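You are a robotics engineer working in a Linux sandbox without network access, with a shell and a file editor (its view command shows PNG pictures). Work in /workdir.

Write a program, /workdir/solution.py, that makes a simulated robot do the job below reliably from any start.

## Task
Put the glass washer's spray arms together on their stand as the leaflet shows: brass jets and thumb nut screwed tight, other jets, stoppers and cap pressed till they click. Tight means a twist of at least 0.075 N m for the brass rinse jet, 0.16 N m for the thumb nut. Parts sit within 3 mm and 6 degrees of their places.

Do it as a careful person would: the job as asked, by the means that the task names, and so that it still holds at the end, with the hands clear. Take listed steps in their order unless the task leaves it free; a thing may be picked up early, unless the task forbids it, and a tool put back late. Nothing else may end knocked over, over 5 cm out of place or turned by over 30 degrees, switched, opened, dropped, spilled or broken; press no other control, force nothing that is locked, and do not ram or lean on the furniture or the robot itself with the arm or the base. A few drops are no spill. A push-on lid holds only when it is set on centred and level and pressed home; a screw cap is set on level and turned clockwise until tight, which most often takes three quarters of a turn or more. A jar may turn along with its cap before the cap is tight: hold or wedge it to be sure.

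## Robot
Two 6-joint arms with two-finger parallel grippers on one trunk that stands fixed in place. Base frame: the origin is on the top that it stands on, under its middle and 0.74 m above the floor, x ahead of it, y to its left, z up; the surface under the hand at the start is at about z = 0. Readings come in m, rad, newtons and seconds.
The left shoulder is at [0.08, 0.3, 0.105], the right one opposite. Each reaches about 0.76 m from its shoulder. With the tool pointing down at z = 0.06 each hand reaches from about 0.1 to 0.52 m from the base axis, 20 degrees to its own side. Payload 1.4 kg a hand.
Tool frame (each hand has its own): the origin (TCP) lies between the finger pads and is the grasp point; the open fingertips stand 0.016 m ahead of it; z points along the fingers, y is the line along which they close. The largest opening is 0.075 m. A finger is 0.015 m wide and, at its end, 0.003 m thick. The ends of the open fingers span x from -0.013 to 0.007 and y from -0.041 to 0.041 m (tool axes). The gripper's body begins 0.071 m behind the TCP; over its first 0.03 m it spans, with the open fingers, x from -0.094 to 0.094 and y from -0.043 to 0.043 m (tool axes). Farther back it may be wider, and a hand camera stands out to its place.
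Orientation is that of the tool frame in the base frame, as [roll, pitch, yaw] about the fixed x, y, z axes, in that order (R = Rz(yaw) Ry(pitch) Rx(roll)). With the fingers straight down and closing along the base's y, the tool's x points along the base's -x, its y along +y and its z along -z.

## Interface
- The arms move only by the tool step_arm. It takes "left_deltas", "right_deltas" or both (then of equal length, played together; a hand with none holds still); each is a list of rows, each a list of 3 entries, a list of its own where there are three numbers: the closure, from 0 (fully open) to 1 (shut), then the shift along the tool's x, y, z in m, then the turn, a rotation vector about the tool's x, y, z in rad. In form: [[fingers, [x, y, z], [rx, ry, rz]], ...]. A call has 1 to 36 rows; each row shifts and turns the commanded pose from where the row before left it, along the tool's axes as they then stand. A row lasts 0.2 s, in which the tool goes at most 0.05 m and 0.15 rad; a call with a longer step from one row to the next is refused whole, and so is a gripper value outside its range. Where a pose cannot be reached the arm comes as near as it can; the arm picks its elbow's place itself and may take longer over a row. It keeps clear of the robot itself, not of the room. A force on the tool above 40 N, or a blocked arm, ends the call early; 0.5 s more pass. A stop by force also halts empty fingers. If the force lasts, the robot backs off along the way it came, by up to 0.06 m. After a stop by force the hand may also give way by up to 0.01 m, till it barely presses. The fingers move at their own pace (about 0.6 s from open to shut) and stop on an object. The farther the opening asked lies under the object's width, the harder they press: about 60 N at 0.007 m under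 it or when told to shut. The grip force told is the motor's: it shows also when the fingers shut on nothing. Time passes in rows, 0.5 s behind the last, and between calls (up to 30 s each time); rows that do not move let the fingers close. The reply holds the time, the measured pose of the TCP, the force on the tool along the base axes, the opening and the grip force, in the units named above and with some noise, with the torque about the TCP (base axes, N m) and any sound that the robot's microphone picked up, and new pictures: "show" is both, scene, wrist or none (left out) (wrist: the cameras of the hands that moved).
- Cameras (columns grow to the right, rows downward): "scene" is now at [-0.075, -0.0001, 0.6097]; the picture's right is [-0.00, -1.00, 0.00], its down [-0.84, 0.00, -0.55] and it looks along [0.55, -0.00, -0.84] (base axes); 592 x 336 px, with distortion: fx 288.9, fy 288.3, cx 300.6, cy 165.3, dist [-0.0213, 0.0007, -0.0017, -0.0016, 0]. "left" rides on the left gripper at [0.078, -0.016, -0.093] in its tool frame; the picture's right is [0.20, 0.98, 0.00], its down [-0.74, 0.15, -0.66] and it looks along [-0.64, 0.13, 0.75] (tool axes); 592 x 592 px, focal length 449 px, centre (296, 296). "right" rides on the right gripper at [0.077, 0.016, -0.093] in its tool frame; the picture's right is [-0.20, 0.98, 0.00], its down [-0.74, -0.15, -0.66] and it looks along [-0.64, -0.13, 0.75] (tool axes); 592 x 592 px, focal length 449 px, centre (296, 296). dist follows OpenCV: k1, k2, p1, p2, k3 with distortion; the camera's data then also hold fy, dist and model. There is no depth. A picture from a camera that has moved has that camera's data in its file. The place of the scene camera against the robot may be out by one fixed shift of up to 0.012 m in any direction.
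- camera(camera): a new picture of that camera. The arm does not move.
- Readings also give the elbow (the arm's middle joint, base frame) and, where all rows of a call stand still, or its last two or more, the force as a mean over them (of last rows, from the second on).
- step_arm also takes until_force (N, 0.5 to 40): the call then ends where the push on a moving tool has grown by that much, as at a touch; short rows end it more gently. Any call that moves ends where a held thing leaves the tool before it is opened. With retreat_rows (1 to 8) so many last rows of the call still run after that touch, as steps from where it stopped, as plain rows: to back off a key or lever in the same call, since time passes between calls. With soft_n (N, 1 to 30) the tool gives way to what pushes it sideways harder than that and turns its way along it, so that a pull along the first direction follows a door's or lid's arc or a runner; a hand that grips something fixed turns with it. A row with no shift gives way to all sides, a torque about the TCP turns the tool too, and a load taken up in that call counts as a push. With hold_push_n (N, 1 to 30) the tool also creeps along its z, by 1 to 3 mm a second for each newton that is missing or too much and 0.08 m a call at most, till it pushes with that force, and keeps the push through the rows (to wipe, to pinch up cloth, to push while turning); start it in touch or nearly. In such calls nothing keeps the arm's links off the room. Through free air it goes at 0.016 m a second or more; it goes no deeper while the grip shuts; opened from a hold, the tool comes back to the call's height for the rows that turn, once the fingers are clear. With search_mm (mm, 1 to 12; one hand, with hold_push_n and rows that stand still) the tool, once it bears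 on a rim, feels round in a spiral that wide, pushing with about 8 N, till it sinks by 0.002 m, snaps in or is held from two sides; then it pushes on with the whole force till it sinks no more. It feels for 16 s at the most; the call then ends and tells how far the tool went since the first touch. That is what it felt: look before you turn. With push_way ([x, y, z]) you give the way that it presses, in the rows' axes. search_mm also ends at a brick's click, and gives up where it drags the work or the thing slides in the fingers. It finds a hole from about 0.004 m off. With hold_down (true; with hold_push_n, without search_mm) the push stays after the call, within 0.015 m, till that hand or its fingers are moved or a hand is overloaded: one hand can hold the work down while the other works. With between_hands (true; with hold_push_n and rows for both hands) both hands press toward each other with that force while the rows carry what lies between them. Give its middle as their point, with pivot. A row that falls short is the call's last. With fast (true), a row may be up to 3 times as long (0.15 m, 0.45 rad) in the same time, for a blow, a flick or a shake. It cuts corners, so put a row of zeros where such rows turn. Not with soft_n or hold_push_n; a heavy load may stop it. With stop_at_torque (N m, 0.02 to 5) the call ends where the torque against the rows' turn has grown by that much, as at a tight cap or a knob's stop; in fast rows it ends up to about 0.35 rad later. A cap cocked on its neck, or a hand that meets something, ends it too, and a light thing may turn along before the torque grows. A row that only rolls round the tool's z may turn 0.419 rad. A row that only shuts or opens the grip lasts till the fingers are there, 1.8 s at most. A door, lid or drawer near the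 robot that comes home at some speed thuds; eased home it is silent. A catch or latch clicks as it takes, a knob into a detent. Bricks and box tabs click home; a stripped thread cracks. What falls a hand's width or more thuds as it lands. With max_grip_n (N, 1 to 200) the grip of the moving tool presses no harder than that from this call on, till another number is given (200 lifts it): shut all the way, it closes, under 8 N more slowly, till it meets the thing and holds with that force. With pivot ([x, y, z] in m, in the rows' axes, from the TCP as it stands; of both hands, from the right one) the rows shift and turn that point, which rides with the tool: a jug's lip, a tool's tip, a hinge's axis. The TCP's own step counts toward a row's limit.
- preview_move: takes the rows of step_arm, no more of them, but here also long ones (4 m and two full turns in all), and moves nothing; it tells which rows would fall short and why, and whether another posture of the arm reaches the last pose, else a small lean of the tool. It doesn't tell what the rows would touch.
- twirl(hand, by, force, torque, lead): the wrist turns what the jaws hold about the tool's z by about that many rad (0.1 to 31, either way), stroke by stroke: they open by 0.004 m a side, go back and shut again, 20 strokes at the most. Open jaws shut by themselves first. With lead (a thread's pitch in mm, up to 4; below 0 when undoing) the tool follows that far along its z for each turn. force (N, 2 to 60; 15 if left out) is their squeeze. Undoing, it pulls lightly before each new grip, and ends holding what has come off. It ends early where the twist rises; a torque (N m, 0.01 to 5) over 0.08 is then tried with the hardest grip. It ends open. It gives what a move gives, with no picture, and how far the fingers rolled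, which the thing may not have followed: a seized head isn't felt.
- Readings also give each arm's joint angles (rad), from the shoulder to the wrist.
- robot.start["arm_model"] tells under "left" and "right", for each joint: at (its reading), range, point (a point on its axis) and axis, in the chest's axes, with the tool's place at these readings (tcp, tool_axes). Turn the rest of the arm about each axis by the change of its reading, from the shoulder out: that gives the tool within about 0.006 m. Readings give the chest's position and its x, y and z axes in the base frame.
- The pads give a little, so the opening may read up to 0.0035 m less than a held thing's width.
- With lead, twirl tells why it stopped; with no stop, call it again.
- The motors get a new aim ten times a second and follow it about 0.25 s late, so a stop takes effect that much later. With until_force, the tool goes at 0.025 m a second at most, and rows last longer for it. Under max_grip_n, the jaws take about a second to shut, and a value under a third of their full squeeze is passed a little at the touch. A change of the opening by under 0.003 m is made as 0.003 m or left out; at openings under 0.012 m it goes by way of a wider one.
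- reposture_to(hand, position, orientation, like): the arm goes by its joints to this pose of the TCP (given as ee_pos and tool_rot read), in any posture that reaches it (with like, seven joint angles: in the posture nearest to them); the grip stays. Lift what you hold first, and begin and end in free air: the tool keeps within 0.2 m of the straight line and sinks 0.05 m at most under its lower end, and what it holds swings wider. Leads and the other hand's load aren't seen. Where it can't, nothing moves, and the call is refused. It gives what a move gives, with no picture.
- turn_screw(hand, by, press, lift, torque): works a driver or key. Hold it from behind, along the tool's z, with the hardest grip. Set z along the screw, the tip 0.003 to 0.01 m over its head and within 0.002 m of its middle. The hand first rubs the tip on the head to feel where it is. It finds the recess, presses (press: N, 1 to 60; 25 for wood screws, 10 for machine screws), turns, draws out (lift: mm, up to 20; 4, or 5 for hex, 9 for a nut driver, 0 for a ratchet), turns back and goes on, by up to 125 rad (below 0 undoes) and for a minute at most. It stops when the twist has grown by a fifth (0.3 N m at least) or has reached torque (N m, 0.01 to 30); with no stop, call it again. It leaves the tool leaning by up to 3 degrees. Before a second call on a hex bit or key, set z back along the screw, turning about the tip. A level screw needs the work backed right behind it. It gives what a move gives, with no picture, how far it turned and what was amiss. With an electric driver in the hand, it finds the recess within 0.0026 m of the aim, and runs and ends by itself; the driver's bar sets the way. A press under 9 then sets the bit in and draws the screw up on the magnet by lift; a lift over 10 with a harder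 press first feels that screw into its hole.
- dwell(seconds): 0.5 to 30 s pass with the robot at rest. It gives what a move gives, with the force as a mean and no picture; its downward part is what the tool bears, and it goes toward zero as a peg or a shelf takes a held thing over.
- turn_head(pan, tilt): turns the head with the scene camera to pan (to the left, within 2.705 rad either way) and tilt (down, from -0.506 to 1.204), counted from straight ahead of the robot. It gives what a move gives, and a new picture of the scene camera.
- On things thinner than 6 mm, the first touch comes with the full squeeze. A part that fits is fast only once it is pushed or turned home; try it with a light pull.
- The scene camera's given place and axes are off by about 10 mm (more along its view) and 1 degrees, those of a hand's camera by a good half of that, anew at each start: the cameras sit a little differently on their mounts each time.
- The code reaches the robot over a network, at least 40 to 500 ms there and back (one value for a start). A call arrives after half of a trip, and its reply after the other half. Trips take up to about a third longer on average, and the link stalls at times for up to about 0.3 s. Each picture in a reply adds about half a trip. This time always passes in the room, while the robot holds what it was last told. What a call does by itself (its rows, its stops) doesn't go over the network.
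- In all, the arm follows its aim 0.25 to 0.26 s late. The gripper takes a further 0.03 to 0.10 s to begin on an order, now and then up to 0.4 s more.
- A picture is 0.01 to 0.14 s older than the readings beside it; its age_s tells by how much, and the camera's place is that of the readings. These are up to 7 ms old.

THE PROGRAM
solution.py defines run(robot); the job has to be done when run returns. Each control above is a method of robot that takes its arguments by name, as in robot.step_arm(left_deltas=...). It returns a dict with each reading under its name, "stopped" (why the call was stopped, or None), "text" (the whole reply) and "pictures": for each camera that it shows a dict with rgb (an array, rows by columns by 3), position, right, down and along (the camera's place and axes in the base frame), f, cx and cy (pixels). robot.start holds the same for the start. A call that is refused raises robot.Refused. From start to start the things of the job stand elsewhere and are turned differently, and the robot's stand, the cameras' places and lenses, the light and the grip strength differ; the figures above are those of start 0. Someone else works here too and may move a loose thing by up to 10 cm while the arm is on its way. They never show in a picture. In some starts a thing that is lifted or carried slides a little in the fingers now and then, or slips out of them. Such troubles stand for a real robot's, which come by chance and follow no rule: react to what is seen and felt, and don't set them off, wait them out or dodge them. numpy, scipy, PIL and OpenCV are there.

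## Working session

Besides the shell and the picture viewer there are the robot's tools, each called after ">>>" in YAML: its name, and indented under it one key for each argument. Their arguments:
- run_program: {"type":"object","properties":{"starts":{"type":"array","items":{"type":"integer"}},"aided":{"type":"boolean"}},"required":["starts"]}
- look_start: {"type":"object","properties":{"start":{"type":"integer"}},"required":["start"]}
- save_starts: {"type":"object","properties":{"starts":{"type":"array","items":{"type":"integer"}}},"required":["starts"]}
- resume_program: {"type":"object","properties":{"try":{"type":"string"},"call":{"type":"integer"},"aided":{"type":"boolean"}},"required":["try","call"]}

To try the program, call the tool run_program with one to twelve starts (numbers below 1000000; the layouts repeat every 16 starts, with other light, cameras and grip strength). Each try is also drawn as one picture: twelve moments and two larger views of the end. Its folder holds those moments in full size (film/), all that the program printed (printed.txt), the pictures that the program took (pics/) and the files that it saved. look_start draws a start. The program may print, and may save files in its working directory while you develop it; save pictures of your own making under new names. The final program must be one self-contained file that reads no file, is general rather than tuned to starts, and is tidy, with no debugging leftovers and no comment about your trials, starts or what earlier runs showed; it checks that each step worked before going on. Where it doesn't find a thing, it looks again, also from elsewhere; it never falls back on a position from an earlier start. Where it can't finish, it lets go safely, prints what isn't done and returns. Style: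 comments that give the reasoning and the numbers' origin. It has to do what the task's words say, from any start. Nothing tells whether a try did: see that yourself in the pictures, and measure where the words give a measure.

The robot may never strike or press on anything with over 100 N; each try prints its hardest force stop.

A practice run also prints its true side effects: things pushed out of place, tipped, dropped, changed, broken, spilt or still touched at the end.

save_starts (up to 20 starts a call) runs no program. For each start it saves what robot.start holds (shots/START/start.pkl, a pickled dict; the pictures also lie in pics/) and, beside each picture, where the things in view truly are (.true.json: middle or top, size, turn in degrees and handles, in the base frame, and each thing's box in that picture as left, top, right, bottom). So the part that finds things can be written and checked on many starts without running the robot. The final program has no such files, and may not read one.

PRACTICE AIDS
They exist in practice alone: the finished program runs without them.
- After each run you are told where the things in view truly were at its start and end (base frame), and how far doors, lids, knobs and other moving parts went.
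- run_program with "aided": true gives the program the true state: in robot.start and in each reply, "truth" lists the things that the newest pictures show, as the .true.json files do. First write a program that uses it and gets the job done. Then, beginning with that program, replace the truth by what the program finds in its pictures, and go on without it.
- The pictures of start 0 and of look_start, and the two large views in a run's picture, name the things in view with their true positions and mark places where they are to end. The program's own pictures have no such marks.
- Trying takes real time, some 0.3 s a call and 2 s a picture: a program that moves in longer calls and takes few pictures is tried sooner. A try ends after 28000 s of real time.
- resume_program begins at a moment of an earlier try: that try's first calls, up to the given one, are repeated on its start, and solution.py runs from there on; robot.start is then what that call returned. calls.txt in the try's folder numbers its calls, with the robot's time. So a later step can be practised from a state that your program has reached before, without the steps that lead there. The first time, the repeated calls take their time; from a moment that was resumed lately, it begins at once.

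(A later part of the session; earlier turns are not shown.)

```bash
cd /workdir; cat src/50_arm.py
```

```text
# ---------------------------------------------------------------- moving an arm

# A moving joint trails its command by a fixed angle (rad; the shoulder by more, the more it bears) and by a time (s).
FRICTION = np.array([5.5, 0, 12, 10.5, 10, 10]) * 1e-3
LAG = np.array([0, .08, .08, .22, .22, .2])
STIFFNESS = np.array([80, 80, 80, 10, 10, 10])  # N m for each rad that a joint is held back from its command
ROW = .2


class Setback(Exception):
    """A step went wrong in a way that a new attempt may put right."""


class Arm:
    """One arm: its readings, the estimate of how far they are off, and moves that allow for friction.

    `error` holds a small displacement before each joint and before the tool (7 x 6), half of each joint's
    backlash (6), and what is left over near the present posture (6).
    """

    def __init__(self, robot, hand):
        self.robot, self.hand, self.chain = robot, hand, Chain(robot.start, hand)
        self.side = 1 if hand == 'left' else -1
        self.uncalibrate()
        self.play = np.zeros(6)  # -1 to 1: where each joint is in its backlash
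        self.opening, self.held, self.q, self.heard = .075, None, None, ''
        self.read(robot.start)
        self.command, self.bias, self.looked_from = self.q, np.zeros(6), self.q
        view = View(robot.start['pictures'][hand])
        self.told_mount, self.mount = inv(self.chain.tool(self.q)) @ view.pose, self.find_mount(view)
        eye = self.mount[:3, 3] / MM + [4, 0, -12]
        self.lens = Block(list(itertools.product((-17, 17), repeat=3)) @ self.mount[:3, :3].T + eye)
        self.sight = Block([eye, *itertools.product((8, 18), (-8, 8), (-3, 0))])
        self.rod = Block([end + corner for end in (eye, np.array([-18, 0, -115]))
                          for corner in itertools.product((-6, 6), repeat=3)])

    def uncalibrate(self):
        self.error = np.r_[np.zeros(42), 4e-3, np.zeros(11)]
        self.correct(0)

    def doubt(self):
        """2 mm and 0.6 degrees a link and 1.2 degrees a joint add up to the 2 to 6 degrees told for the tool."""
        links = [spread(2, .6) + np.outer(*[np.r_[0, 0, 0, axis]] * 2) * .02 ** 2 for axis in self.chain.axes]
        return block_diag(*links, spread(2, .6), np.eye(6) * 2e-3 ** 2, LOCAL_DOUBT)

    def correct(self, change):
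        self.error = self.error + change
        places = frame(p=[*self.chain.points, self.chain.rest[:3, 3]])
        self.bends = nudge(places, self.error[:42].reshape(7, 6) + np.outer(np.arange(7) == 6, self.error[48:]))
        self.bends = self.bends @ inv(places)

    def rates(self):
        """How the camera moves with each entry of `error`."""
        per_bend, per_joint = self.chain.rates(self.q)
        return lever(self.camera[:3, 3] - self.pose[:3, 3]) @ np.hstack([*per_bend, -per_joint * self.play, per_bend[6]])

    def find_mount(self, view):
        """The camera's true place on the hand, from where the edges of the open fingers show."""
        wires = Body([Wire((np.array(line) + [0, self.width / 2 / MM, 0]) * [1, side, 1])
                      for line in (FINGER_SIDE, FINGER_BACK) for side in (1, -1)])
        told = self.chain.tool(self.q)
        doubt = lever(told[:3, 3] - view.eye) @ spread(4, .45) @ lever(told[:3, 3] - view.eye).T
        fits = [view.fit(wires, nudge(told, np.r_[view.pose[:3, :2] @ shift * MM, 0, 0, 0]), doubt, told,
                         reaches=(12, 8, 5, 3, 2, 2)) for shift in itertools.product((-5, 0, 5), repeat=2)]
        return inv(max(fits, key=lambda fit: fit.score).pose) @ view.pose

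    def read(self, reply):
        told = frame(Rotation.from_euler('xyz', reply[self.hand + '_tool_rot']).as_matrix(), reply[self.hand + '_ee_pos'])
        q = self.chain.joints(told)
        if self.q is not None:
            self.play = np.clip(self.play + (q - self.q) / 4e-3, -1, 1)
        self.q, self.reply, self.heard = q, reply, self.heard + str(reply.get('heard', ''))
        self.width, self.torque = reply[self.hand + '_width'], np.array(reply[self.hand + '_torque'])

    @property
    def angles(self):
        """The joints' angles beyond their backlash."""
        return self.q - self.error[42:48] * self.play

    @property
    def pose(self):
        return self.pose_at(self.angles)

    @property
    def camera(self):
        return self.pose @ self.mount

    def pose_at(self, angles):
        return self.chain.tool(angles, self.bends)

    def angles_for(self, M):
        """The joint angles at which the tool truly has this pose, or these poses."""
        q = self.chain.joints(M @ inv(self.pose) @ self.chain.tool(self.angles))
        for _ in range(3):
            q = np.where(np.isnan(q), self.angles, q)
            q = self.chain.joints(M @ inv(self.pose_at(q)) @ self.chain.tool(q))
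        return q

    def fingers(self):
        return [Thing(body, self.pose @ frame(p=side * self.width / 2 * EY)) for body, side in zip(FINGERS, (1, -1))]

    def row(self, step=np.eye(4)):
        return [float(np.clip(1 - self.opening / .075, 0, 1)), step[:3, 3].tolist(), turn_of(step[:3, :3]).tolist()]

    def rows_through(self, aims, fast=False):
        """Rows that take the joints' command through these angles, one each, or more where one would be too long."""
        aims = np.clip(aims, *(self.chain.range + [.004, -.004]).T)
        poses, rows = self.chain.tool(np.vstack([self.command, aims])), []
        for before, after in zip(poses, poses[1:]):
            way = offset(after, before)
            count = int(max(norm(way[:3]) / .049, norm(way[3:]) / .148) / (1 + 2 * fast)) + 1
            parts = nudge(before, np.outer(np.linspace(0, 1, count + 1), way))
            rows += map(self.row, inv(parts[:-1]) @ parts[1:])
        self.command = aims[-1]
        return rows

    def play_rows(self, rows, **options):
        """Returns why the rows ended early, if they did. The command is then where the joints are."""
        for first in range(0, len(rows), 36):
            reply = self.robot.step_arm(**{self.hand + '_deltas': rows[first:first + 36]}, **options)
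            self.read(reply)
            short = [key for key in reply if 'out of reach' in key]
            if reply['stopped'] or short:
                self.command = self.q
                if short:  # nothing tells where that left the command, but a move to the present pose resets it
                    with contextlib.suppress(self.robot.Refused):
                        self.read(self.robot.reposture_to(
                            hand=self.hand, position=reply[self.hand + '_ee_pos'],
                            orientation=reply[self.hand + '_tool_rot'], like=reply[self.hand + '_joint angles']))
                return reply['stopped'] or short[0]

    def friction(self, q):
        """The shoulder's share is 0.052 rad for each metre that the wrist stands out."""
        wrist = apply(self.chain.tool(q) @ inv(self.chain.rest), self.chain.wrist[None])[..., 0, :]
        return FRICTION + np.multiply.outer(norm((wrist - self.chain.points[1])[..., :2], axis=-1), [0, .052, 0, 0, 0, 0])

    def timed(self, path, pace, fast):
        """The joint angles row by row along a list of them: `pace` metres a row, and less at both ends."""
        path = np.vstack([self.angles, path])
        poses = self.chain.tool(path)
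        moves = norm(offset(poses[1:], poses[:-1]).reshape(-1, 2, 3), axis=2)
        turn = np.minimum(.12, 5 * pace) * (1 + fast)
        rows = np.r_[0, np.cumsum(np.maximum(moves[:, 0] / pace, moves[:, 1] / turn) + 1e-6)]
        count = int(rows[-1] + min(2, 3 * rows[-1])) + 1
        speed = np.minimum(np.minimum(np.arange(count), np.arange(count)[::-1]) + .5, 2)
        times = np.r_[0, np.cumsum(speed)] / speed.sum() * rows[-1]
        return np.array([np.interp(times, rows, joint) for joint in path.T]).T

    def follow(self, path, pace=.015, free=True, push=0, fast=False):
        """Goes through a list of joint angles. Each joint's command leads by as much as the joint trails.

        In free air the command then goes back to the joint, which would otherwise slip on at the next jolt.
        """
        q = self.timed(path, pace, fast)
        steps = np.pad(np.diff(q, axis=0) * (np.ptp(q, axis=0) > 1e-3), ((1, 1), (0, 0)))
        aims, way = [], np.zeros(6)
        bias = self.bias + (self.load(push - self.held.kind.weight) if self.held else 0)
        for here, friction, before, after in zip(q, self.friction(q), steps, steps[1:]):
            way = np.where(np.abs(after) > 1e-4, np.sign(after), way)
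            aim = here + bias + (friction + self.error[42:48]) * way + LAG * (before + after) / (2 * ROW)
            aims.append(np.where(way, aim, self.command))
        aims += [aims[-1]] * 2 + [aims[-1] - friction * way] * free
        trouble = self.play_rows(self.rows_through(aims, fast), fast=fast)
        if free and not trouble:
            self.bias = self.bias + .2 * np.clip(q[-1] - self.angles, -.01, .01) * np.abs(way)
        return trouble

    def load(self, force):
        """By how much the command must pass the joints for the held part to push down with this force."""
        rates = lever(self.pose[:3, :3] @ self.held.pose[:3, 3]) @ self.chain.rates(self.q)[1]
        return -force * rates[2] / STIFFNESS

    def way(self, start, *goals):
        """Joint angles along the straight lines from one pose to the next."""
        poses = []
        for before, goal in zip([start, *goals], goals):
            way = offset(goal, before)
            poses.append(nudge(before, np.outer(np.linspace(0, 1, int(norm(way[:3]) / .008) + 2)[1:], way)))
        path = self.angles_for(np.vstack(poses))
        if self.chain.slack(path).min() < .012:
            raise Setback('a pose is out of reach')
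        return path

    def go(self, path, pace=.015, **options):
        trouble = self.follow(path, pace, **options)
        if trouble:
            raise Setback(trouble)

    def move(self, *goals, **options):
        self.go(self.way(self.pose, *goals), **options)

    def shifted(self, point, shift, joints):
        """The joint angles at which a point of the tool is shifted so, if only these joints move."""
        rates = (lever(self.pose[:3, :3] @ point) @ self.chain.rates(self.q)[1])[:3, joints]
        angles = self.angles
        angles[joints] += np.linalg.lstsq(rates, shift, rcond=None)[0]
        return angles

    def settle(self, place, point, across, up, tries=4):
        """Brings a point of the tool to a place, within these tolerances.

        A joint stops up to 0.005 rad from its aim whenever it moves. So few of them move: the wrist, which has
        the shortest lever, and the shoulder for the height.
        """
        for left in range(tries, -1, -1):
            miss = place - apply(self.pose, point)
            if not left or norm(miss[:2]) < across and abs(miss[2]) < up:
                return
            joints = [1, 3, 4] if norm(miss[:2]) < 4 * MM else [0, 1, 2]
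            change = self.shifted(point, miss, joints) - self.angles
            change[np.abs(change) * .25 < .45 * np.where(np.arange(6) == 1, up, across)] = 0
            self.go([self.angles + change])

    def grip(self, opening, force=200):
        """Opens or shuts the fingers, after taking off any push that the arm would then give in to."""
        strained = np.abs(self.command - self.bias - self.q).max() > .015
        rows = self.rows_through([self.q + self.bias] * 2) if strained else []
        self.opening, self.held = opening, None if opening else self.held
        self.play_rows(rows + [self.row()], max_grip_n=force)

    def let_go(self, room):
        self.grip(min(self.width + room, .075))

    def picture(self):
        """A new picture. The joints may have crept since the last reading; its camera's place tells how far."""
        picture = self.robot.camera(camera=self.hand)['pictures'][self.hand]
        self.q = self.chain.joints(camera_pose(picture) @ inv(self.told_mount))
        return picture

    def gaps(self, poses, opening, points, floor, load=None):
        """For each tool pose, how far the hand and its load keep from these points and from the floor, and how far
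        the points keep from the camera's line of sight to the pads.

        The pieces far from the finger tips are less well placed, so they count as a little larger.
        """
        pieces = [(shape, frame(p=side * opening / 2 * EY), margin) for finger, side in zip(FINGERS, (1, -1))
                  for shape, margin in zip(finger.shapes, (0, 1.5 * MM, 4 * MM))]
        pieces += [(shape, np.eye(4), 4 * MM) for shape in (RAIL.shapes[0], MOTOR, WRIST, self.lens, self.rod)]
        if load:
            pieces.append((load.kind.hull, load.pose, 0))
        local = ((points - poses[:, None, :3, 3]) @ poses[:, :3, :3]).astype(np.float32).transpose(2, 0, 1).copy()

        def distance(shape, M):
            corners, planes = apply(M, shape.corners), shape.planes @ inv(M)
            near, least = np.ones(local.shape[1:], bool), np.full(len(poses), 30 * MM)
            for axis, low, high in zip(local, corners.min(0) - 25 * MM, corners.max(0) + 25 * MM):
                near &= (axis > low) & (axis < high)
            np.minimum.at(least, near.nonzero()[0], (planes[:, :3] @ local[:, near] + planes[:, 3:]).max(0))
            return least

        gap, height = np.min([distance(shape, M) - margin for shape, M, margin in pieces], 0), 1
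        # The robot refuses poses that have the middle of the gripper's rail within 135 mm of the arm's own foot.
        gap = np.minimum(gap, norm((poses @ np.r_[RAIL.middle, 1])[:, :2] - self.chain.points[0, :2], axis=1) - .136)
        for shape, M, margin in pieces:
            placed = apply(poses @ M, shape.corners)
            height = np.minimum(height, (placed[..., 2] - floor(placed, .01 * (margin > 0) + .003)).min(1) - margin)
        return gap, height, distance(self.sight, np.eye(4))
```

```bash
cd /workdir; cat src/70_hands.py src/75_plan.py src/20_things.py
```

```text
# ---------------------------------------------------------------- looking, reaching and grasping

DOWN = np.diag([-1., 1, -1])
PAD = np.array([1.5, 0, 11]) * MM  # the middle of the pads, 5 mm short of their tips
LEANS = np.arange(-170, 181, 10) * DEG
SPINS = np.arange(24) * 15 * DEG
ROOM = 12 * MM  # by which the fingers open wider than a part
PARKED = np.array([-1.05, .05, 1.3, 1.25, np.pi / 2, 0])  # high, and turned out to the arm's own side
HOVER = 12 * MM  # from this far above its host a held part doesn't hide it from the camera


def attitude(yaw, lean):
    """The tool's axes: straight down, leant so that the camera sinks, and turned about the upright."""
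    return rot(np.multiply.outer(yaw, UP)) @ rot(np.multiply.outer(lean, -EY)) @ DOWN


@functools.cache
def holds(kind):
    """Each lean and grip height for this kind of part, and the tool's poses on the part for them at each spin."""
    leans, grips = np.array(list(itertools.product(LEANS, kind.grips))).T
    R = attitude(SPINS, leans[:, None])
    return leans, grips, frame(R, grips[:, None, None] * UP - R @ PAD)


class Hands:
    """Both arms at work in the world: safe travel, search, and picking and putting parts."""

    def __init__(self, robot):
        self.robot, self.arms = robot, [Arm(robot, hand) for hand in ('right', 'left')]
        self.world = self.busy = None

    def look(self, arm, near=None, within=.06):
        """Takes in a picture of this hand's camera, and searches it for parts about a place."""
        view = self.world.take_in(arm, arm.picture())
        if near is not None:
            self.world.search(view, near, within)
        return view

    def on_spindle(self, pose):
        return norm((pose - self.world.stand.pose)[:2, 3]) < 8 * MM

    def overview(self):
        """A picture of the scene camera with both arms out of its way."""
        if self.busy:
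            self.travel(self.busy, PARKED)
        return self.robot.turn_head(pan=0, tilt=.88)['pictures']['scene']

    def survey(self):
        picture = self.overview()
        self.world.follow_stand(picture)
        self.world.glance(picture)

    def begin(self):
        """Finds the furniture and calibrates the arms; all over again if the stand was moved meanwhile."""
        for arm in self.arms:
            high = arm.angles - [0, .3, 0, 0, 0, 0]
            arm.follow(np.vstack([np.linspace(arm.angles, high, 8), np.linspace(high, PARKED, 30)]), .04)
        picture = self.overview()
        for _ in range(3):
            self.world = World(self.arms)
            self.world.locate_furniture(picture)
            for arm in self.arms[::-1]:
                self.calibrate(arm)
            first, picture = picture, self.overview()
            before, after = (World.sweep(View(shot), STAND).pose for shot in (first, picture))
            if norm(before[:2, 3] - after[:2, 3]) < 6 * MM and abs(np.cross(before[:3, 0], after[:3, 0])[2]) < .04:
                break
        self.world.glance(picture)

    def calibrate(self, arm):
        """Three looks at the stand, which has the clearest edges, from different postures."""
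        away = self.world.stand.pose[:3, 3] - arm.chain.points[0]
        for short, swing, roll in (.05, 0, 0), (.09, -.2 * arm.side, -.7 * arm.side), (.02, .15 * arm.side, 0):
            azimuth = np.arctan2(away[1], away[0]) + swing
            place = arm.chain.points[0] * [1, 1, 0] + (norm(away[:2]) - short) * heading(azimuth) + .19 * UP
            poses = frame(rot(np.outer(np.arange(10, 50, 5) * DEG, np.cross(heading(azimuth), UP)))
                          @ attitude(azimuth + roll, 0), place)
            self.travel(arm, poses[np.argmax(arm.chain.slack(arm.angles_for(poses)) > .1)])
            self.look(arm)

    def travel(self, arm, goal, opening=None):
        """Goes to a pose, or to joint angles, by the shortest of some ever higher ways that is clear."""
        if self.busy not in (None, arm):
            self.travel(self.busy, PARKED)
        self.busy = arm
        end = arm.angles_for(goal) if goal.ndim > 1 else goal
        if arm.chain.slack(end) < .012:
            raise Setback('a pose is out of reach')
        if goal is PARKED and norm(end - arm.angles) < .1:
            return
        lift = 0
        if arm.held:  # it first rises straight off a peg, out of a socket, or off the spindle
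            part = arm.pose @ arm.held.pose
            lift = max(.025, self.on_spindle(part) * ((SPINDLE_TOP + 14) * MM - part[2, 3]))
        points = self.world.obstacles(arm.pose_at(np.linspace(arm.angles, end, 9))[:, :3, 3], detail=0)

        def upwards(q, height):
            path = arm.angles_for(raised(arm.pose_at(q), np.arange(0, height + 1e-6, .01)))
            return np.vstack([q, path[np.cumprod(arm.chain.slack(path) > .03) > 0][1:]])

        ways = []
        for rise, fall, swing in itertools.product((0, .04, .1), (0, .04, .1), (0, .12, .25, .4, .6)):
            out, back = upwards(arm.angles, rise + lift), upwards(end, fall)[::-1]
            share = np.linspace(0, 1, 26)[1:-1, None]
            middle = out[-1] + (back[0] - out[-1]) * (3 - 2 * share) * share ** 2
            middle[:, 1] -= swing * np.sin(np.pi * share[:, 0]) ** .7  # the shoulder lifts the whole arm
            ways.append((rise + fall + .6 * swing, np.vstack([out, middle, back])[1:]))
        best = None
        for length, path in sorted(ways, key=lambda way: way[0]):
            poses = arm.pose_at(np.vstack([arm.angles, path]))
            gap = np.minimum(*arm.gaps(poses, max(arm.width, opening or 0), points, self.world.floor, arm.held)[:2])
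            gone = np.r_[0, np.cumsum(norm(np.diff(poses[:, :3, 3], axis=0), axis=1))]
            wanted = np.minimum(20 * MM, np.minimum(gap[0] + .1 * gone, gap[-1] + .1 * (gone[-1] - gone)) - 2 * MM)
            lack = max(0, (wanted - gap).max())
            if best is None or lack < best[0]:
                best = lack, path, gap
            if not lack:
                break
        lack, path, gap = best
        if lack and gap[1:-1].min() < min(0, gap[0], gap[-1]) - 2 * MM and not arm.held and goal is not PARKED:
            raise Setback('no way is clear')
        arm.opening = arm.opening if opening is None else opening
        arm.go(path, np.clip(1.6 * np.minimum(gap[1:], gap[:-1]), .014, .04))

    def explore(self, found, near=None, looks=24):
        """Looks over the table until found() holds, each time from where most is to be seen that wasn't yet."""
        world = self.world
        cells = np.mgrid[-.05:.66:.02, -.8:.5:.02, .01:.02].reshape(3, -1).T
        if near is None:
            apart = np.min([norm(np.maximum(np.abs(cells - board.pose[:3, 3])[:, :2] - BOARD_HALF, 0), axis=1)
                            for board in world.boards], 0)
        else:
            apart = norm(cells - near, axis=1)
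        worth = 1 / (1 + (apart / .06) ** 4)
        for thing in world.loose():  # what only the scene camera has seen may well be something else
            worth[norm(cells - thing.middle, axis=1) < .02] += 20 * (near is None and not thing.score)
        worth[cKDTree(world.obstacles(cells, world.loose() + [world.stand], 0)).query(cells)[0] < .02] *= .05
        options = []
        for arm in self.arms:
            grid = np.array([(azimuth * DEG, *reach, roll) for azimuth in range(-90, 91, 15) for roll in (0, -1.7, 1.7)
                             for reach in ((.2, 0), (.26, 0), (.32, .1), (.39, .25), (.46, .45))])
            azimuth, radius, lean, roll = grid.T
            poses = frame(rot(lean[:, None] * np.cross(heading(azimuth), UP)) @ attitude(azimuth + roll, 0),
                          arm.chain.points[0] * [1, 1, 0] + radius[:, None] * heading(azimuth) + .14 * UP)
            q = arm.angles_for(poses)
            gap = arm.gaps(poses, .075, world.obstacles(poses[:, :3, 3], detail=0), world.floor)[0]
            view = View(self.robot.start['pictures'][arm.hand])
            view.pose = arm.camera
            view.free[view.silhouette([Thing(body, arm.pose @ frame(p=side * .0375 * EY))
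                                       for body, side in zip(FINGERS, (1, -1))] + [Thing(RAIL, arm.pose)], 22)] = 0
            view.free[:22] = view.free[-22:] = view.free[:, :22] = view.free[:, -22:] = 0
            for k in np.flatnonzero((arm.chain.slack(q) > .06) & (gap > .02)):
                view.pose = poses[k] @ arm.mount
                options.append((arm, q[k], view.shows(cells) & (view.scale(cells) > 1350)))
        for _ in range(looks):
            if found():
                return True
            k = np.argmax([worth @ seen / (2 + norm((q - arm.angles) * [1.5, 1, 1, 0, 1, 1]) + 3 * (arm is not self.busy))
                           for arm, q, seen in options])
            arm, q, seen = options.pop(k)
            try:
                self.travel(arm, q, .075)
            except Setback:
                continue
            self.look(arm, arm.pose[:3, 3], 1)
            worth[seen] *= .06
        return found()




# ---------------------------------------------------------------- choosing how to hold a part

REGRASP = 3  # what setting a part down and taking it anew costs, in the units of strain()


class Seat:
    """A place for a kind of part, in the axes of the thing that takes it, and how it is put there.

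    The part must find its way in `depth` above the seat, and is clear of its host from `clear` on. All in mm.
    """

    def __init__(self, kind, how, host, at, depth, clear, R=np.eye(3)):
        self.kind, self.how, self.host, self.depth, self.clear = kind, how, host, depth * MM, clear * MM
        self.place = frame(R, np.array(at) * MM)

    @property
    def pose(self):
        return self.host.pose @ self.place


class Planner:
    """Weighs all holds on a part by how well they suit both where it lies and where it is to go."""

    def __init__(self, world):
        self.world, self.failures = world, []

    def strain(self, arm, poses, opening, rises, points, own=None):
        """What it costs to have the tool at each of these heights above each pose; infinite where it can't be.

        Joints near their stops, a leaning tool, little room round the hand, a blocked view and having gone wrong
        before all add to it.
        """
        shape, poses = poses.shape[:-2], poses.reshape(-1, 4, 4)
        cost = np.full((len(rises), len(poses)), np.inf)
        alive = np.flatnonzero((poses[:, 2, 2] < -.45) & (np.abs(poses[:, 2, 1]) < .6))
        for row, rise in zip(cost, rises):
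            if len(alive):
                slack = arm.chain.slack(arm.angles_for(raised(poses[alive], rise)))
                alive, slack = alive[slack > .04], slack[slack > .04]
            if len(alive):
                gap, height, sight = arm.gaps(raised(poses[alive], rise), opening, points, self.world.floor)
                if own is not None:  # the part itself is meant to be no farther than ROOM / 2 from the pads
                    gap = np.minimum(gap, 1.5 * arm.gaps(raised(poses[alive], rise), opening, own, self.world.floor)[0])
                row[alive] = (np.maximum(0, 1 - slack / .25) ** 2 * 2 + (1 + poses[alive, 2, 2]) * 2
                              + np.maximum(0, 1 - gap / (7 * MM)) ** 2 * 4 + np.maximum(0, 1 - height / (4 * MM)) ** 2 * 2
                              + (rise >= rises[1]) * np.clip(1 - sight / (4 * MM), 0, 1))
                row[alive[(gap < -2 * MM) | (height < .3 * MM)]] = np.inf
                alive = alive[np.isfinite(row[alive])]
        for other, pose in self.failures:
            cost += 1.5 * (other is arm) * (norm(offset(poses, pose).reshape(-1, 2, 3), axis=2) < [.02, .5]).all(1)
        return np.maximum.accumulate(cost).reshape((len(rises),) + shape)

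    def taking(self, arm, thing):
        """The cost of each hold on a part where it lies."""
        kind = thing.kind
        points = self.world.obstacles(thing.middle, [thing])
        own = apply(thing.pose, kind.few_dots)
        cost = self.strain(arm, thing.pose @ holds(kind)[2], kind.width + ROOM, (.035, .012, 0), points, own)[-1]
        return cost + (kind is BRASS_JET) * np.abs(np.sin(3 * SPINS))

    def putting(self, arm, seat, poses):
        """The cost of each of these tool poses for a part on its seat, and how far above it the hand must let go."""
        rises = np.r_[seat.clear + HOVER, np.linspace(max(0, seat.depth - 9 * MM), 0, int(seat.depth / .012) + 1)]
        points = self.world.obstacles(seat.pose[:3, 3])
        cost = self.strain(arm, poses, seat.kind.width + .7 * ROOM, rises, points)[1:]
        cost = cost + ((rises[1:] / (30 * MM)) ** 2).reshape((-1,) + (1,) * (cost.ndim - 1))
        cost, rise = cost.min(0), rises[1:][cost.argmin(0)]
        if seat.how == 'screw':  # the hand must be free to go on clockwise by one flat of a hexagon, better by three
            flat = cost.shape[-1] // 6
            ahead = np.maximum.accumulate([np.roll(cost, k, -1) for k in range(3 * flat + 1)])
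            cost = np.min([ahead[flat] + 4, ahead[2 * flat] + 1, ahead[-1]], 0)
        return cost, rise

    def sweep(self, arm, seat, poses):
        """How many of these tool poses, one after the other, the hand can go through on a seat."""
        cost = self.strain(arm, poses, seat.kind.width + ROOM, (2 * MM, 0), self.world.obstacles(seat.pose[:3, 3]))
        return np.cumprod(np.isfinite(cost[-1])).sum()

    def finishing(self, arm, seat):
        """The cost of putting a part on its seat from each hold. A round part may be turned on the way."""
        leans, _, poses = holds(seat.kind)
        cost = self.putting(arm, seat, seat.pose @ poses)[0]
        cost = cost + (leans[:, None] / DEG / {'slip': 60, 'rest': 90, 'press': 22, 'screw': 6}[seat.how]) ** 2
        if seat.kind.long:
            return np.minimum(cost, np.roll(cost, len(SPINS) // 2, 1))
        return np.broadcast_to(cost.min(1, keepdims=True), cost.shape)

    def free_spot(self, kind):
        """A bare place on the table that both arms reach well."""
        spots = np.mgrid[.16:.3:.01, -.26:.12:.01, :1].reshape(3, -1).T
        room = cKDTree(self.world.obstacles(spots, detail=0)[:, :2]).query(spots[:, :2])[0]
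        room[self.world.floor(spots, .03) > 0] = 0
        return spots[np.argmax(np.minimum(room, .09) - .1 * norm(spots - [.22, 0, 0], axis=1))]

    def rests(self, kind):
        """The seats on a free spot: upright, then lying in several directions."""
        table, spot = Thing(None, np.eye(4)), self.free_spot(kind) / MM
        lying = [rot(yaw * UP) @ rot(np.pi / 2 * EY) for yaw in SPINS[::3]] * (not kind.long)
        return [Seat(kind, 'rest', table, spot - R @ kind.middle * [1, 1, 0] / MM - (kind.corners @ R[2]).min() / MM * UP, 0, 0, R)
                for R in [np.eye(3)] + lying]

    def choose(self, things, seat):
        """The best part, arm and hold, and where to put the part next: its seat, or a rest on the way there."""
        arms = self.world.arms
        take = np.array([[self.taking(arm, thing) + 2 * (thing.score < .45) for arm in arms] for thing in things])
        goals, after = [seat], [np.array([self.finishing(arm, seat) for arm in arms])]
        for rest in self.rests(seat.kind):
            least = (take[:, None] + np.array(after)).min()
            if least < take.min() + after[0].min() + REGRASP * min(len(goals), 2):
                break
            there = np.array([self.finishing(arm, rest) for arm in arms])
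            goals.append(rest)
            after.append(there + REGRASP + (there + np.min(after[:2], 0)).min())
        total = take[:, None] + np.array(after)
        if not np.isfinite(total.min()):
            raise Setback(f'no hold on a {seat.kind.name} will do')
        which, goal, arm, _, _ = np.unravel_index(total.argmin(), total.shape)
        return things[which], arms[arm], after[goal][arm], goals[goal]
# ---------------------------------------------------------------- the things, in mm as measured in close pictures

class Part(Body):
    """A kind of part. Its origin is the middle of its underside and z is its axis.

    width is what the fingers span and grips are the heights on the axis where the pads may take it. hue is
    the logarithm of red and of blue over green, and shade the range of the logarithm of its brightness over
    the table's. A shiny part takes on the hue of what it stands on. weight is in newtons, from the arm's sag.
    """

    def __init__(self, name, shapes, width, grips, hue=(0, 0), shade=(-3, 1), shiny=False, weight=0):
        super().__init__(shapes)
        self.name, self.width, self.grips = name, width * MM, np.array(grips) * MM
        self.hue, self.hue_range, self.shade, self.weight = np.array(hue), .65 if shiny else .28, shade, weight
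        self.height = self.corners[:, 2].max()
        self.hull = box(*zip(self.corners.min(0) / MM, self.corners.max(0) / MM))


def collar(radius, height):
    """A piece that goes on the spindle, with its chamfered bore."""
    return Lathe([(8.3, 0), (radius, 0), (radius, height), (8.3, height), (7.45, height - .85), (7.45, .85)],
                 smooth=(0, 3))


def spray_arm(hub, length, width, rounding, bevel, top, nipple, nipples):
    """The shapes of an arm along x; length and width are halves, nipple is (radius, top)."""
    plan = [(15, width)] + [(length - rounding * (1 - np.sin(a)), width - rounding * (1 - np.cos(a)))
                            for a in np.arange(4) * 30 * DEG]
    levels = (bevel, 3), (0, 3 + bevel), (0, top - bevel), (bevel, top)
    r, z = nipple
    shapes = [collar(*hub)]
    for end in 1, -1:
        shapes.append(Block([(end * (x - inset), side * (y - inset), level)
                             for x, y in plan for side in (1, -1) for inset, level in levels], plain=True))
        shapes += [Lathe([(0, top), (r, top), (r, z - 1.4), (r - 1.4, z), (r / 2, z), (0, z)], (end * x, 0, 0), (1, 2))
                   for x in nipples]
    return shapes


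def fork(across, outer, inner, seat, top, at):
    """The two tapered ears of one of the stand's forks, `at` from the spindle; they part along x or along y."""
    ear = (inner, seat), (outer, seat), (outer, top), (outer - 1, top), (inner, top - 5)
    return [Block([((side * u, at + d) if across == 'x' else (at + d, side * u)) + (z,)
                   for u, z in ear for d in (-4.6, 4.6)], plain=True) for side in (1, -1)]


def stand_shapes():
    """The low forks lie on x and the tall ones on y."""
    shapes = [box((-145, 145), (-28, 28), (0, 8)),
              Lathe([(0, 8), (15.5, 8), (15.5, 26.4), (7, 26.4), (7, 122.2), (5.5, 123.7), (3.9, 123.7), (3.9, 147),
                     (2.9, 148), (0, 148)])]
    for end in 1, -1:
        low, tall = end * 92.2 + np.array([-4.6, 4.6]), end * 85.3 + np.array([-4.6, 4.6])
        shapes += [box((-27, 27), (end * 28, end * 135), (0, 8)), box(low, (-20.2, 20.2), (8, 38.3), True),
                   box((-7.5, 7.5), tall, (8, 91.9), True), box((-13.2, 13.2), tall, (91.9, 96.8), True)]
        shapes += fork('y', 20.2, 16, 38.3, 49.6, end * 92.2) + fork('x', 13.2, 9, 96.8, 107.6, end * 85.3)
    return shapes


def arm_board_shapes():
    """Four pegs, and two cradles for each arm."""
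    shapes = [tube(4.9, 8, 13.4, at=(x, -95.3, 0)) for x in (101, 25, -40, -105)]
    for x, (y, half) in itertools.product((-88.5, 88.5), ((80.5, 19.2), (-10, 12.4))):
        shapes.append(box((x - 3.4, x + 3.4), (y - half, y + half), (8, 19.7), True))
        shapes += [box((x - 3.4, x + 3.4), (y + side * half, y + side * (half - 2.6)), (19.7, 25), True)
                   for side in (1, -1)]
    return shapes


def rounded(half_x, half_y, radius, z):
    turn = np.arange(4) * 30 * DEG
    quarter = np.c_[half_x - radius * (1 - np.cos(turn)), half_y - radius * (1 - np.sin(turn)), np.full(4, z)]
    half = np.vstack([quarter, quarter[::-1] * [-1, 1, 1]])
    return np.vstack([half, half * [-1, -1, 1], half[:1]])


JET_SHAPES = [Lathe([(0, 9), (5.2, 9), (5.2, 0), (9, 0), (9, 13.6), (1.9, 16.8), (0, 16.8)])]
BLUE_JET = Part('blue jet', JET_SHAPES, 18, (7.5, 9.5), (-.4, .52))
ORANGE_JET = Part('orange jet', JET_SHAPES, 18, (7.5, 9.5), (.6, -.57))
CAP = Part('red cap', [Lathe([(0, 9), (4.5, 9), (4.5, 0), (9, 0), (9, 12.5), (6.25, 14.8), (0, 16)], smooth=(5,))],
           18, (7.5, 9.5), (1, -.08))
STOPPER = Part('stopper', [Lathe([(0, 0), (4.5, 0), (5.9, 1.4), (5.9, 9), (11, 9), (11, 20), (9.5, 21.5), (0, 21.5)],
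                                 smooth=(2,))], 22, (13.5, 16.5, 18), shade=(-4, -.7))
BRASS_JET = Part('brass jet', [Block([9.8 * heading(a) + z * UP for a in np.arange(6) * 60 * DEG for z in (0, 10.9)]),
                               Lathe([(0, 10.9), (7.7, 10.9), (7.7, 14), (4, 18), (1, 18), (1, 14), (0, 14)],
                                     smooth=(2,)),
                               Lathe([(0, 0), (4.5, 0), (4.5, .1), (0, .1)])], 17, (7.5, 9), (.2, -.55))
RING = Part('ring', [collar(16, 8.8)], 32, (7, 8.5, 10), shade=(-.7, 1))
SLEEVE = Part('sleeve', [collar(13.55, 22)], 27, (8, 11, 14), shiny=True, weight=.5)
NUT = Part('thumb nut', [Lathe([(5.2, 0), (16.4, 0), (16.4, 14), (5.2, 14), (4.2, 13), (4.2, 1)], smooth=(0, 3))],
           33, (7.5, 9.5), shiny=True, weight=.5)
NUT.ribs = .5 * MM
WASH_NIPPLES, RINSE_NIPPLES, END_HOLE = (52.3, 78.5, 104.7), (58.5, 114.1), 130.6
WASH_ARM = Part('wash arm', spray_arm((21, 25.4), 145.3, 15, 13.7, 1, 17.6, (4.9, 26.9), WASH_NIPPLES)
                + [Wire(6.7 * heading(np.arange(19) * 20 * DEG) + [x, 0, 17.6]) for x in (END_HOLE, -END_HOLE)],
                42, (12, 17, 21), weight=1.4)
RINSE_ARM = Part('rinse arm', spray_arm((16.9, 18.6), 128.4, 7.6, 3, 2.2, 16.8, (3.95, 24.8), RINSE_NIPPLES),
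                 34, (9, 12, 15), weight=1.2)
STAND, SPINDLE_SHOULDER, SPINDLE_TOP = Body(stand_shapes()), 123.7, 148
BOARD_HALF, FOOT_HALVES, BOARD_TOP = np.array([.15, .13]), np.array([[.145, .028], [.027, .135]]), 8 * MM
BOARD = box((-150, 150), (-130, 130), (0, 8), True)
ARM_FIXTURES = Body(arm_board_shapes())
JET_FIXTURES = Body([tube(10.4, 8, 18.5, 6.7, (-104.8, y, 0)) for y in (30.2, 90.4)])
ARM_BOARD, JET_BOARD = (Body([BOARD] + fixtures.shapes, 20 * MM) for fixtures in (ARM_FIXTURES, JET_FIXTURES))
TUB = Body([Block(np.vstack([rounded(145, 110, 15, 85), rounded(130, 97, 15, 0)]))], 10 * MM)
LEAFLET = Body([Block([(x + d, y, z) for x, z in ((0, 1), (136, 270)) for y in (-211, 211) for d in (0, 1)]),
                Wire([(4, -200, 10), (4, 200, 10)])], 12 * MM)

# A finger in the tool's axes, with y counted from its pad. It is flat towards +x and flares out towards -x.
FINGER = [[(x, y, z) for xs, thick, z in levels for x in xs for y in (0, thick)] for levels in (
    (((-4, 7), 2.8, 16), ((-30, 7), 7.6, -11)), (((-30, 7), 7.6, -11), ((-62, 7), 22, -45)),
    (((-90, 7), 24, -45), ((-90, 7), 24, -67)))]
FINGERS = [Body([Block(np.array(piece) * [1, side, 1]) for piece in FINGER], 20 * MM) for side in (1, -1)]
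FINGER_BACK = [(7, 0, 16), (-3.96, 0, 16), (-16.57, .11, 2.42), (-51.83, 2.49, -36)]
FINGER_SIDE = [(7, 0, 16), (7, 2.8, 16), (7, 7.58, -11.16), (7, 23.28, -49)]
RAIL = Body([box((-89, 7), (-44, 44), (-86, -58))], 20 * MM)
MOTOR = Block([31 * heading(a) + [-44, 0, z] for a in np.arange(8) * 45 * DEG for z in (-86, -205)])
WRIST = Block([45 * heading(a) + [-44, 0, z] for a in np.arange(8) * 45 * DEG for z in (-135, -275)])
ROBOT = [Thing(Body([tube(radius, 0, top)], 12 * MM), frame(p=at))  # the head's post and the arms' feet
         for radius, top, at in ((60, 400, (0, 0, 0)), (52, 200, (.06, .3, 0)), (52, 200, (.06, -.3, 0)))]
```

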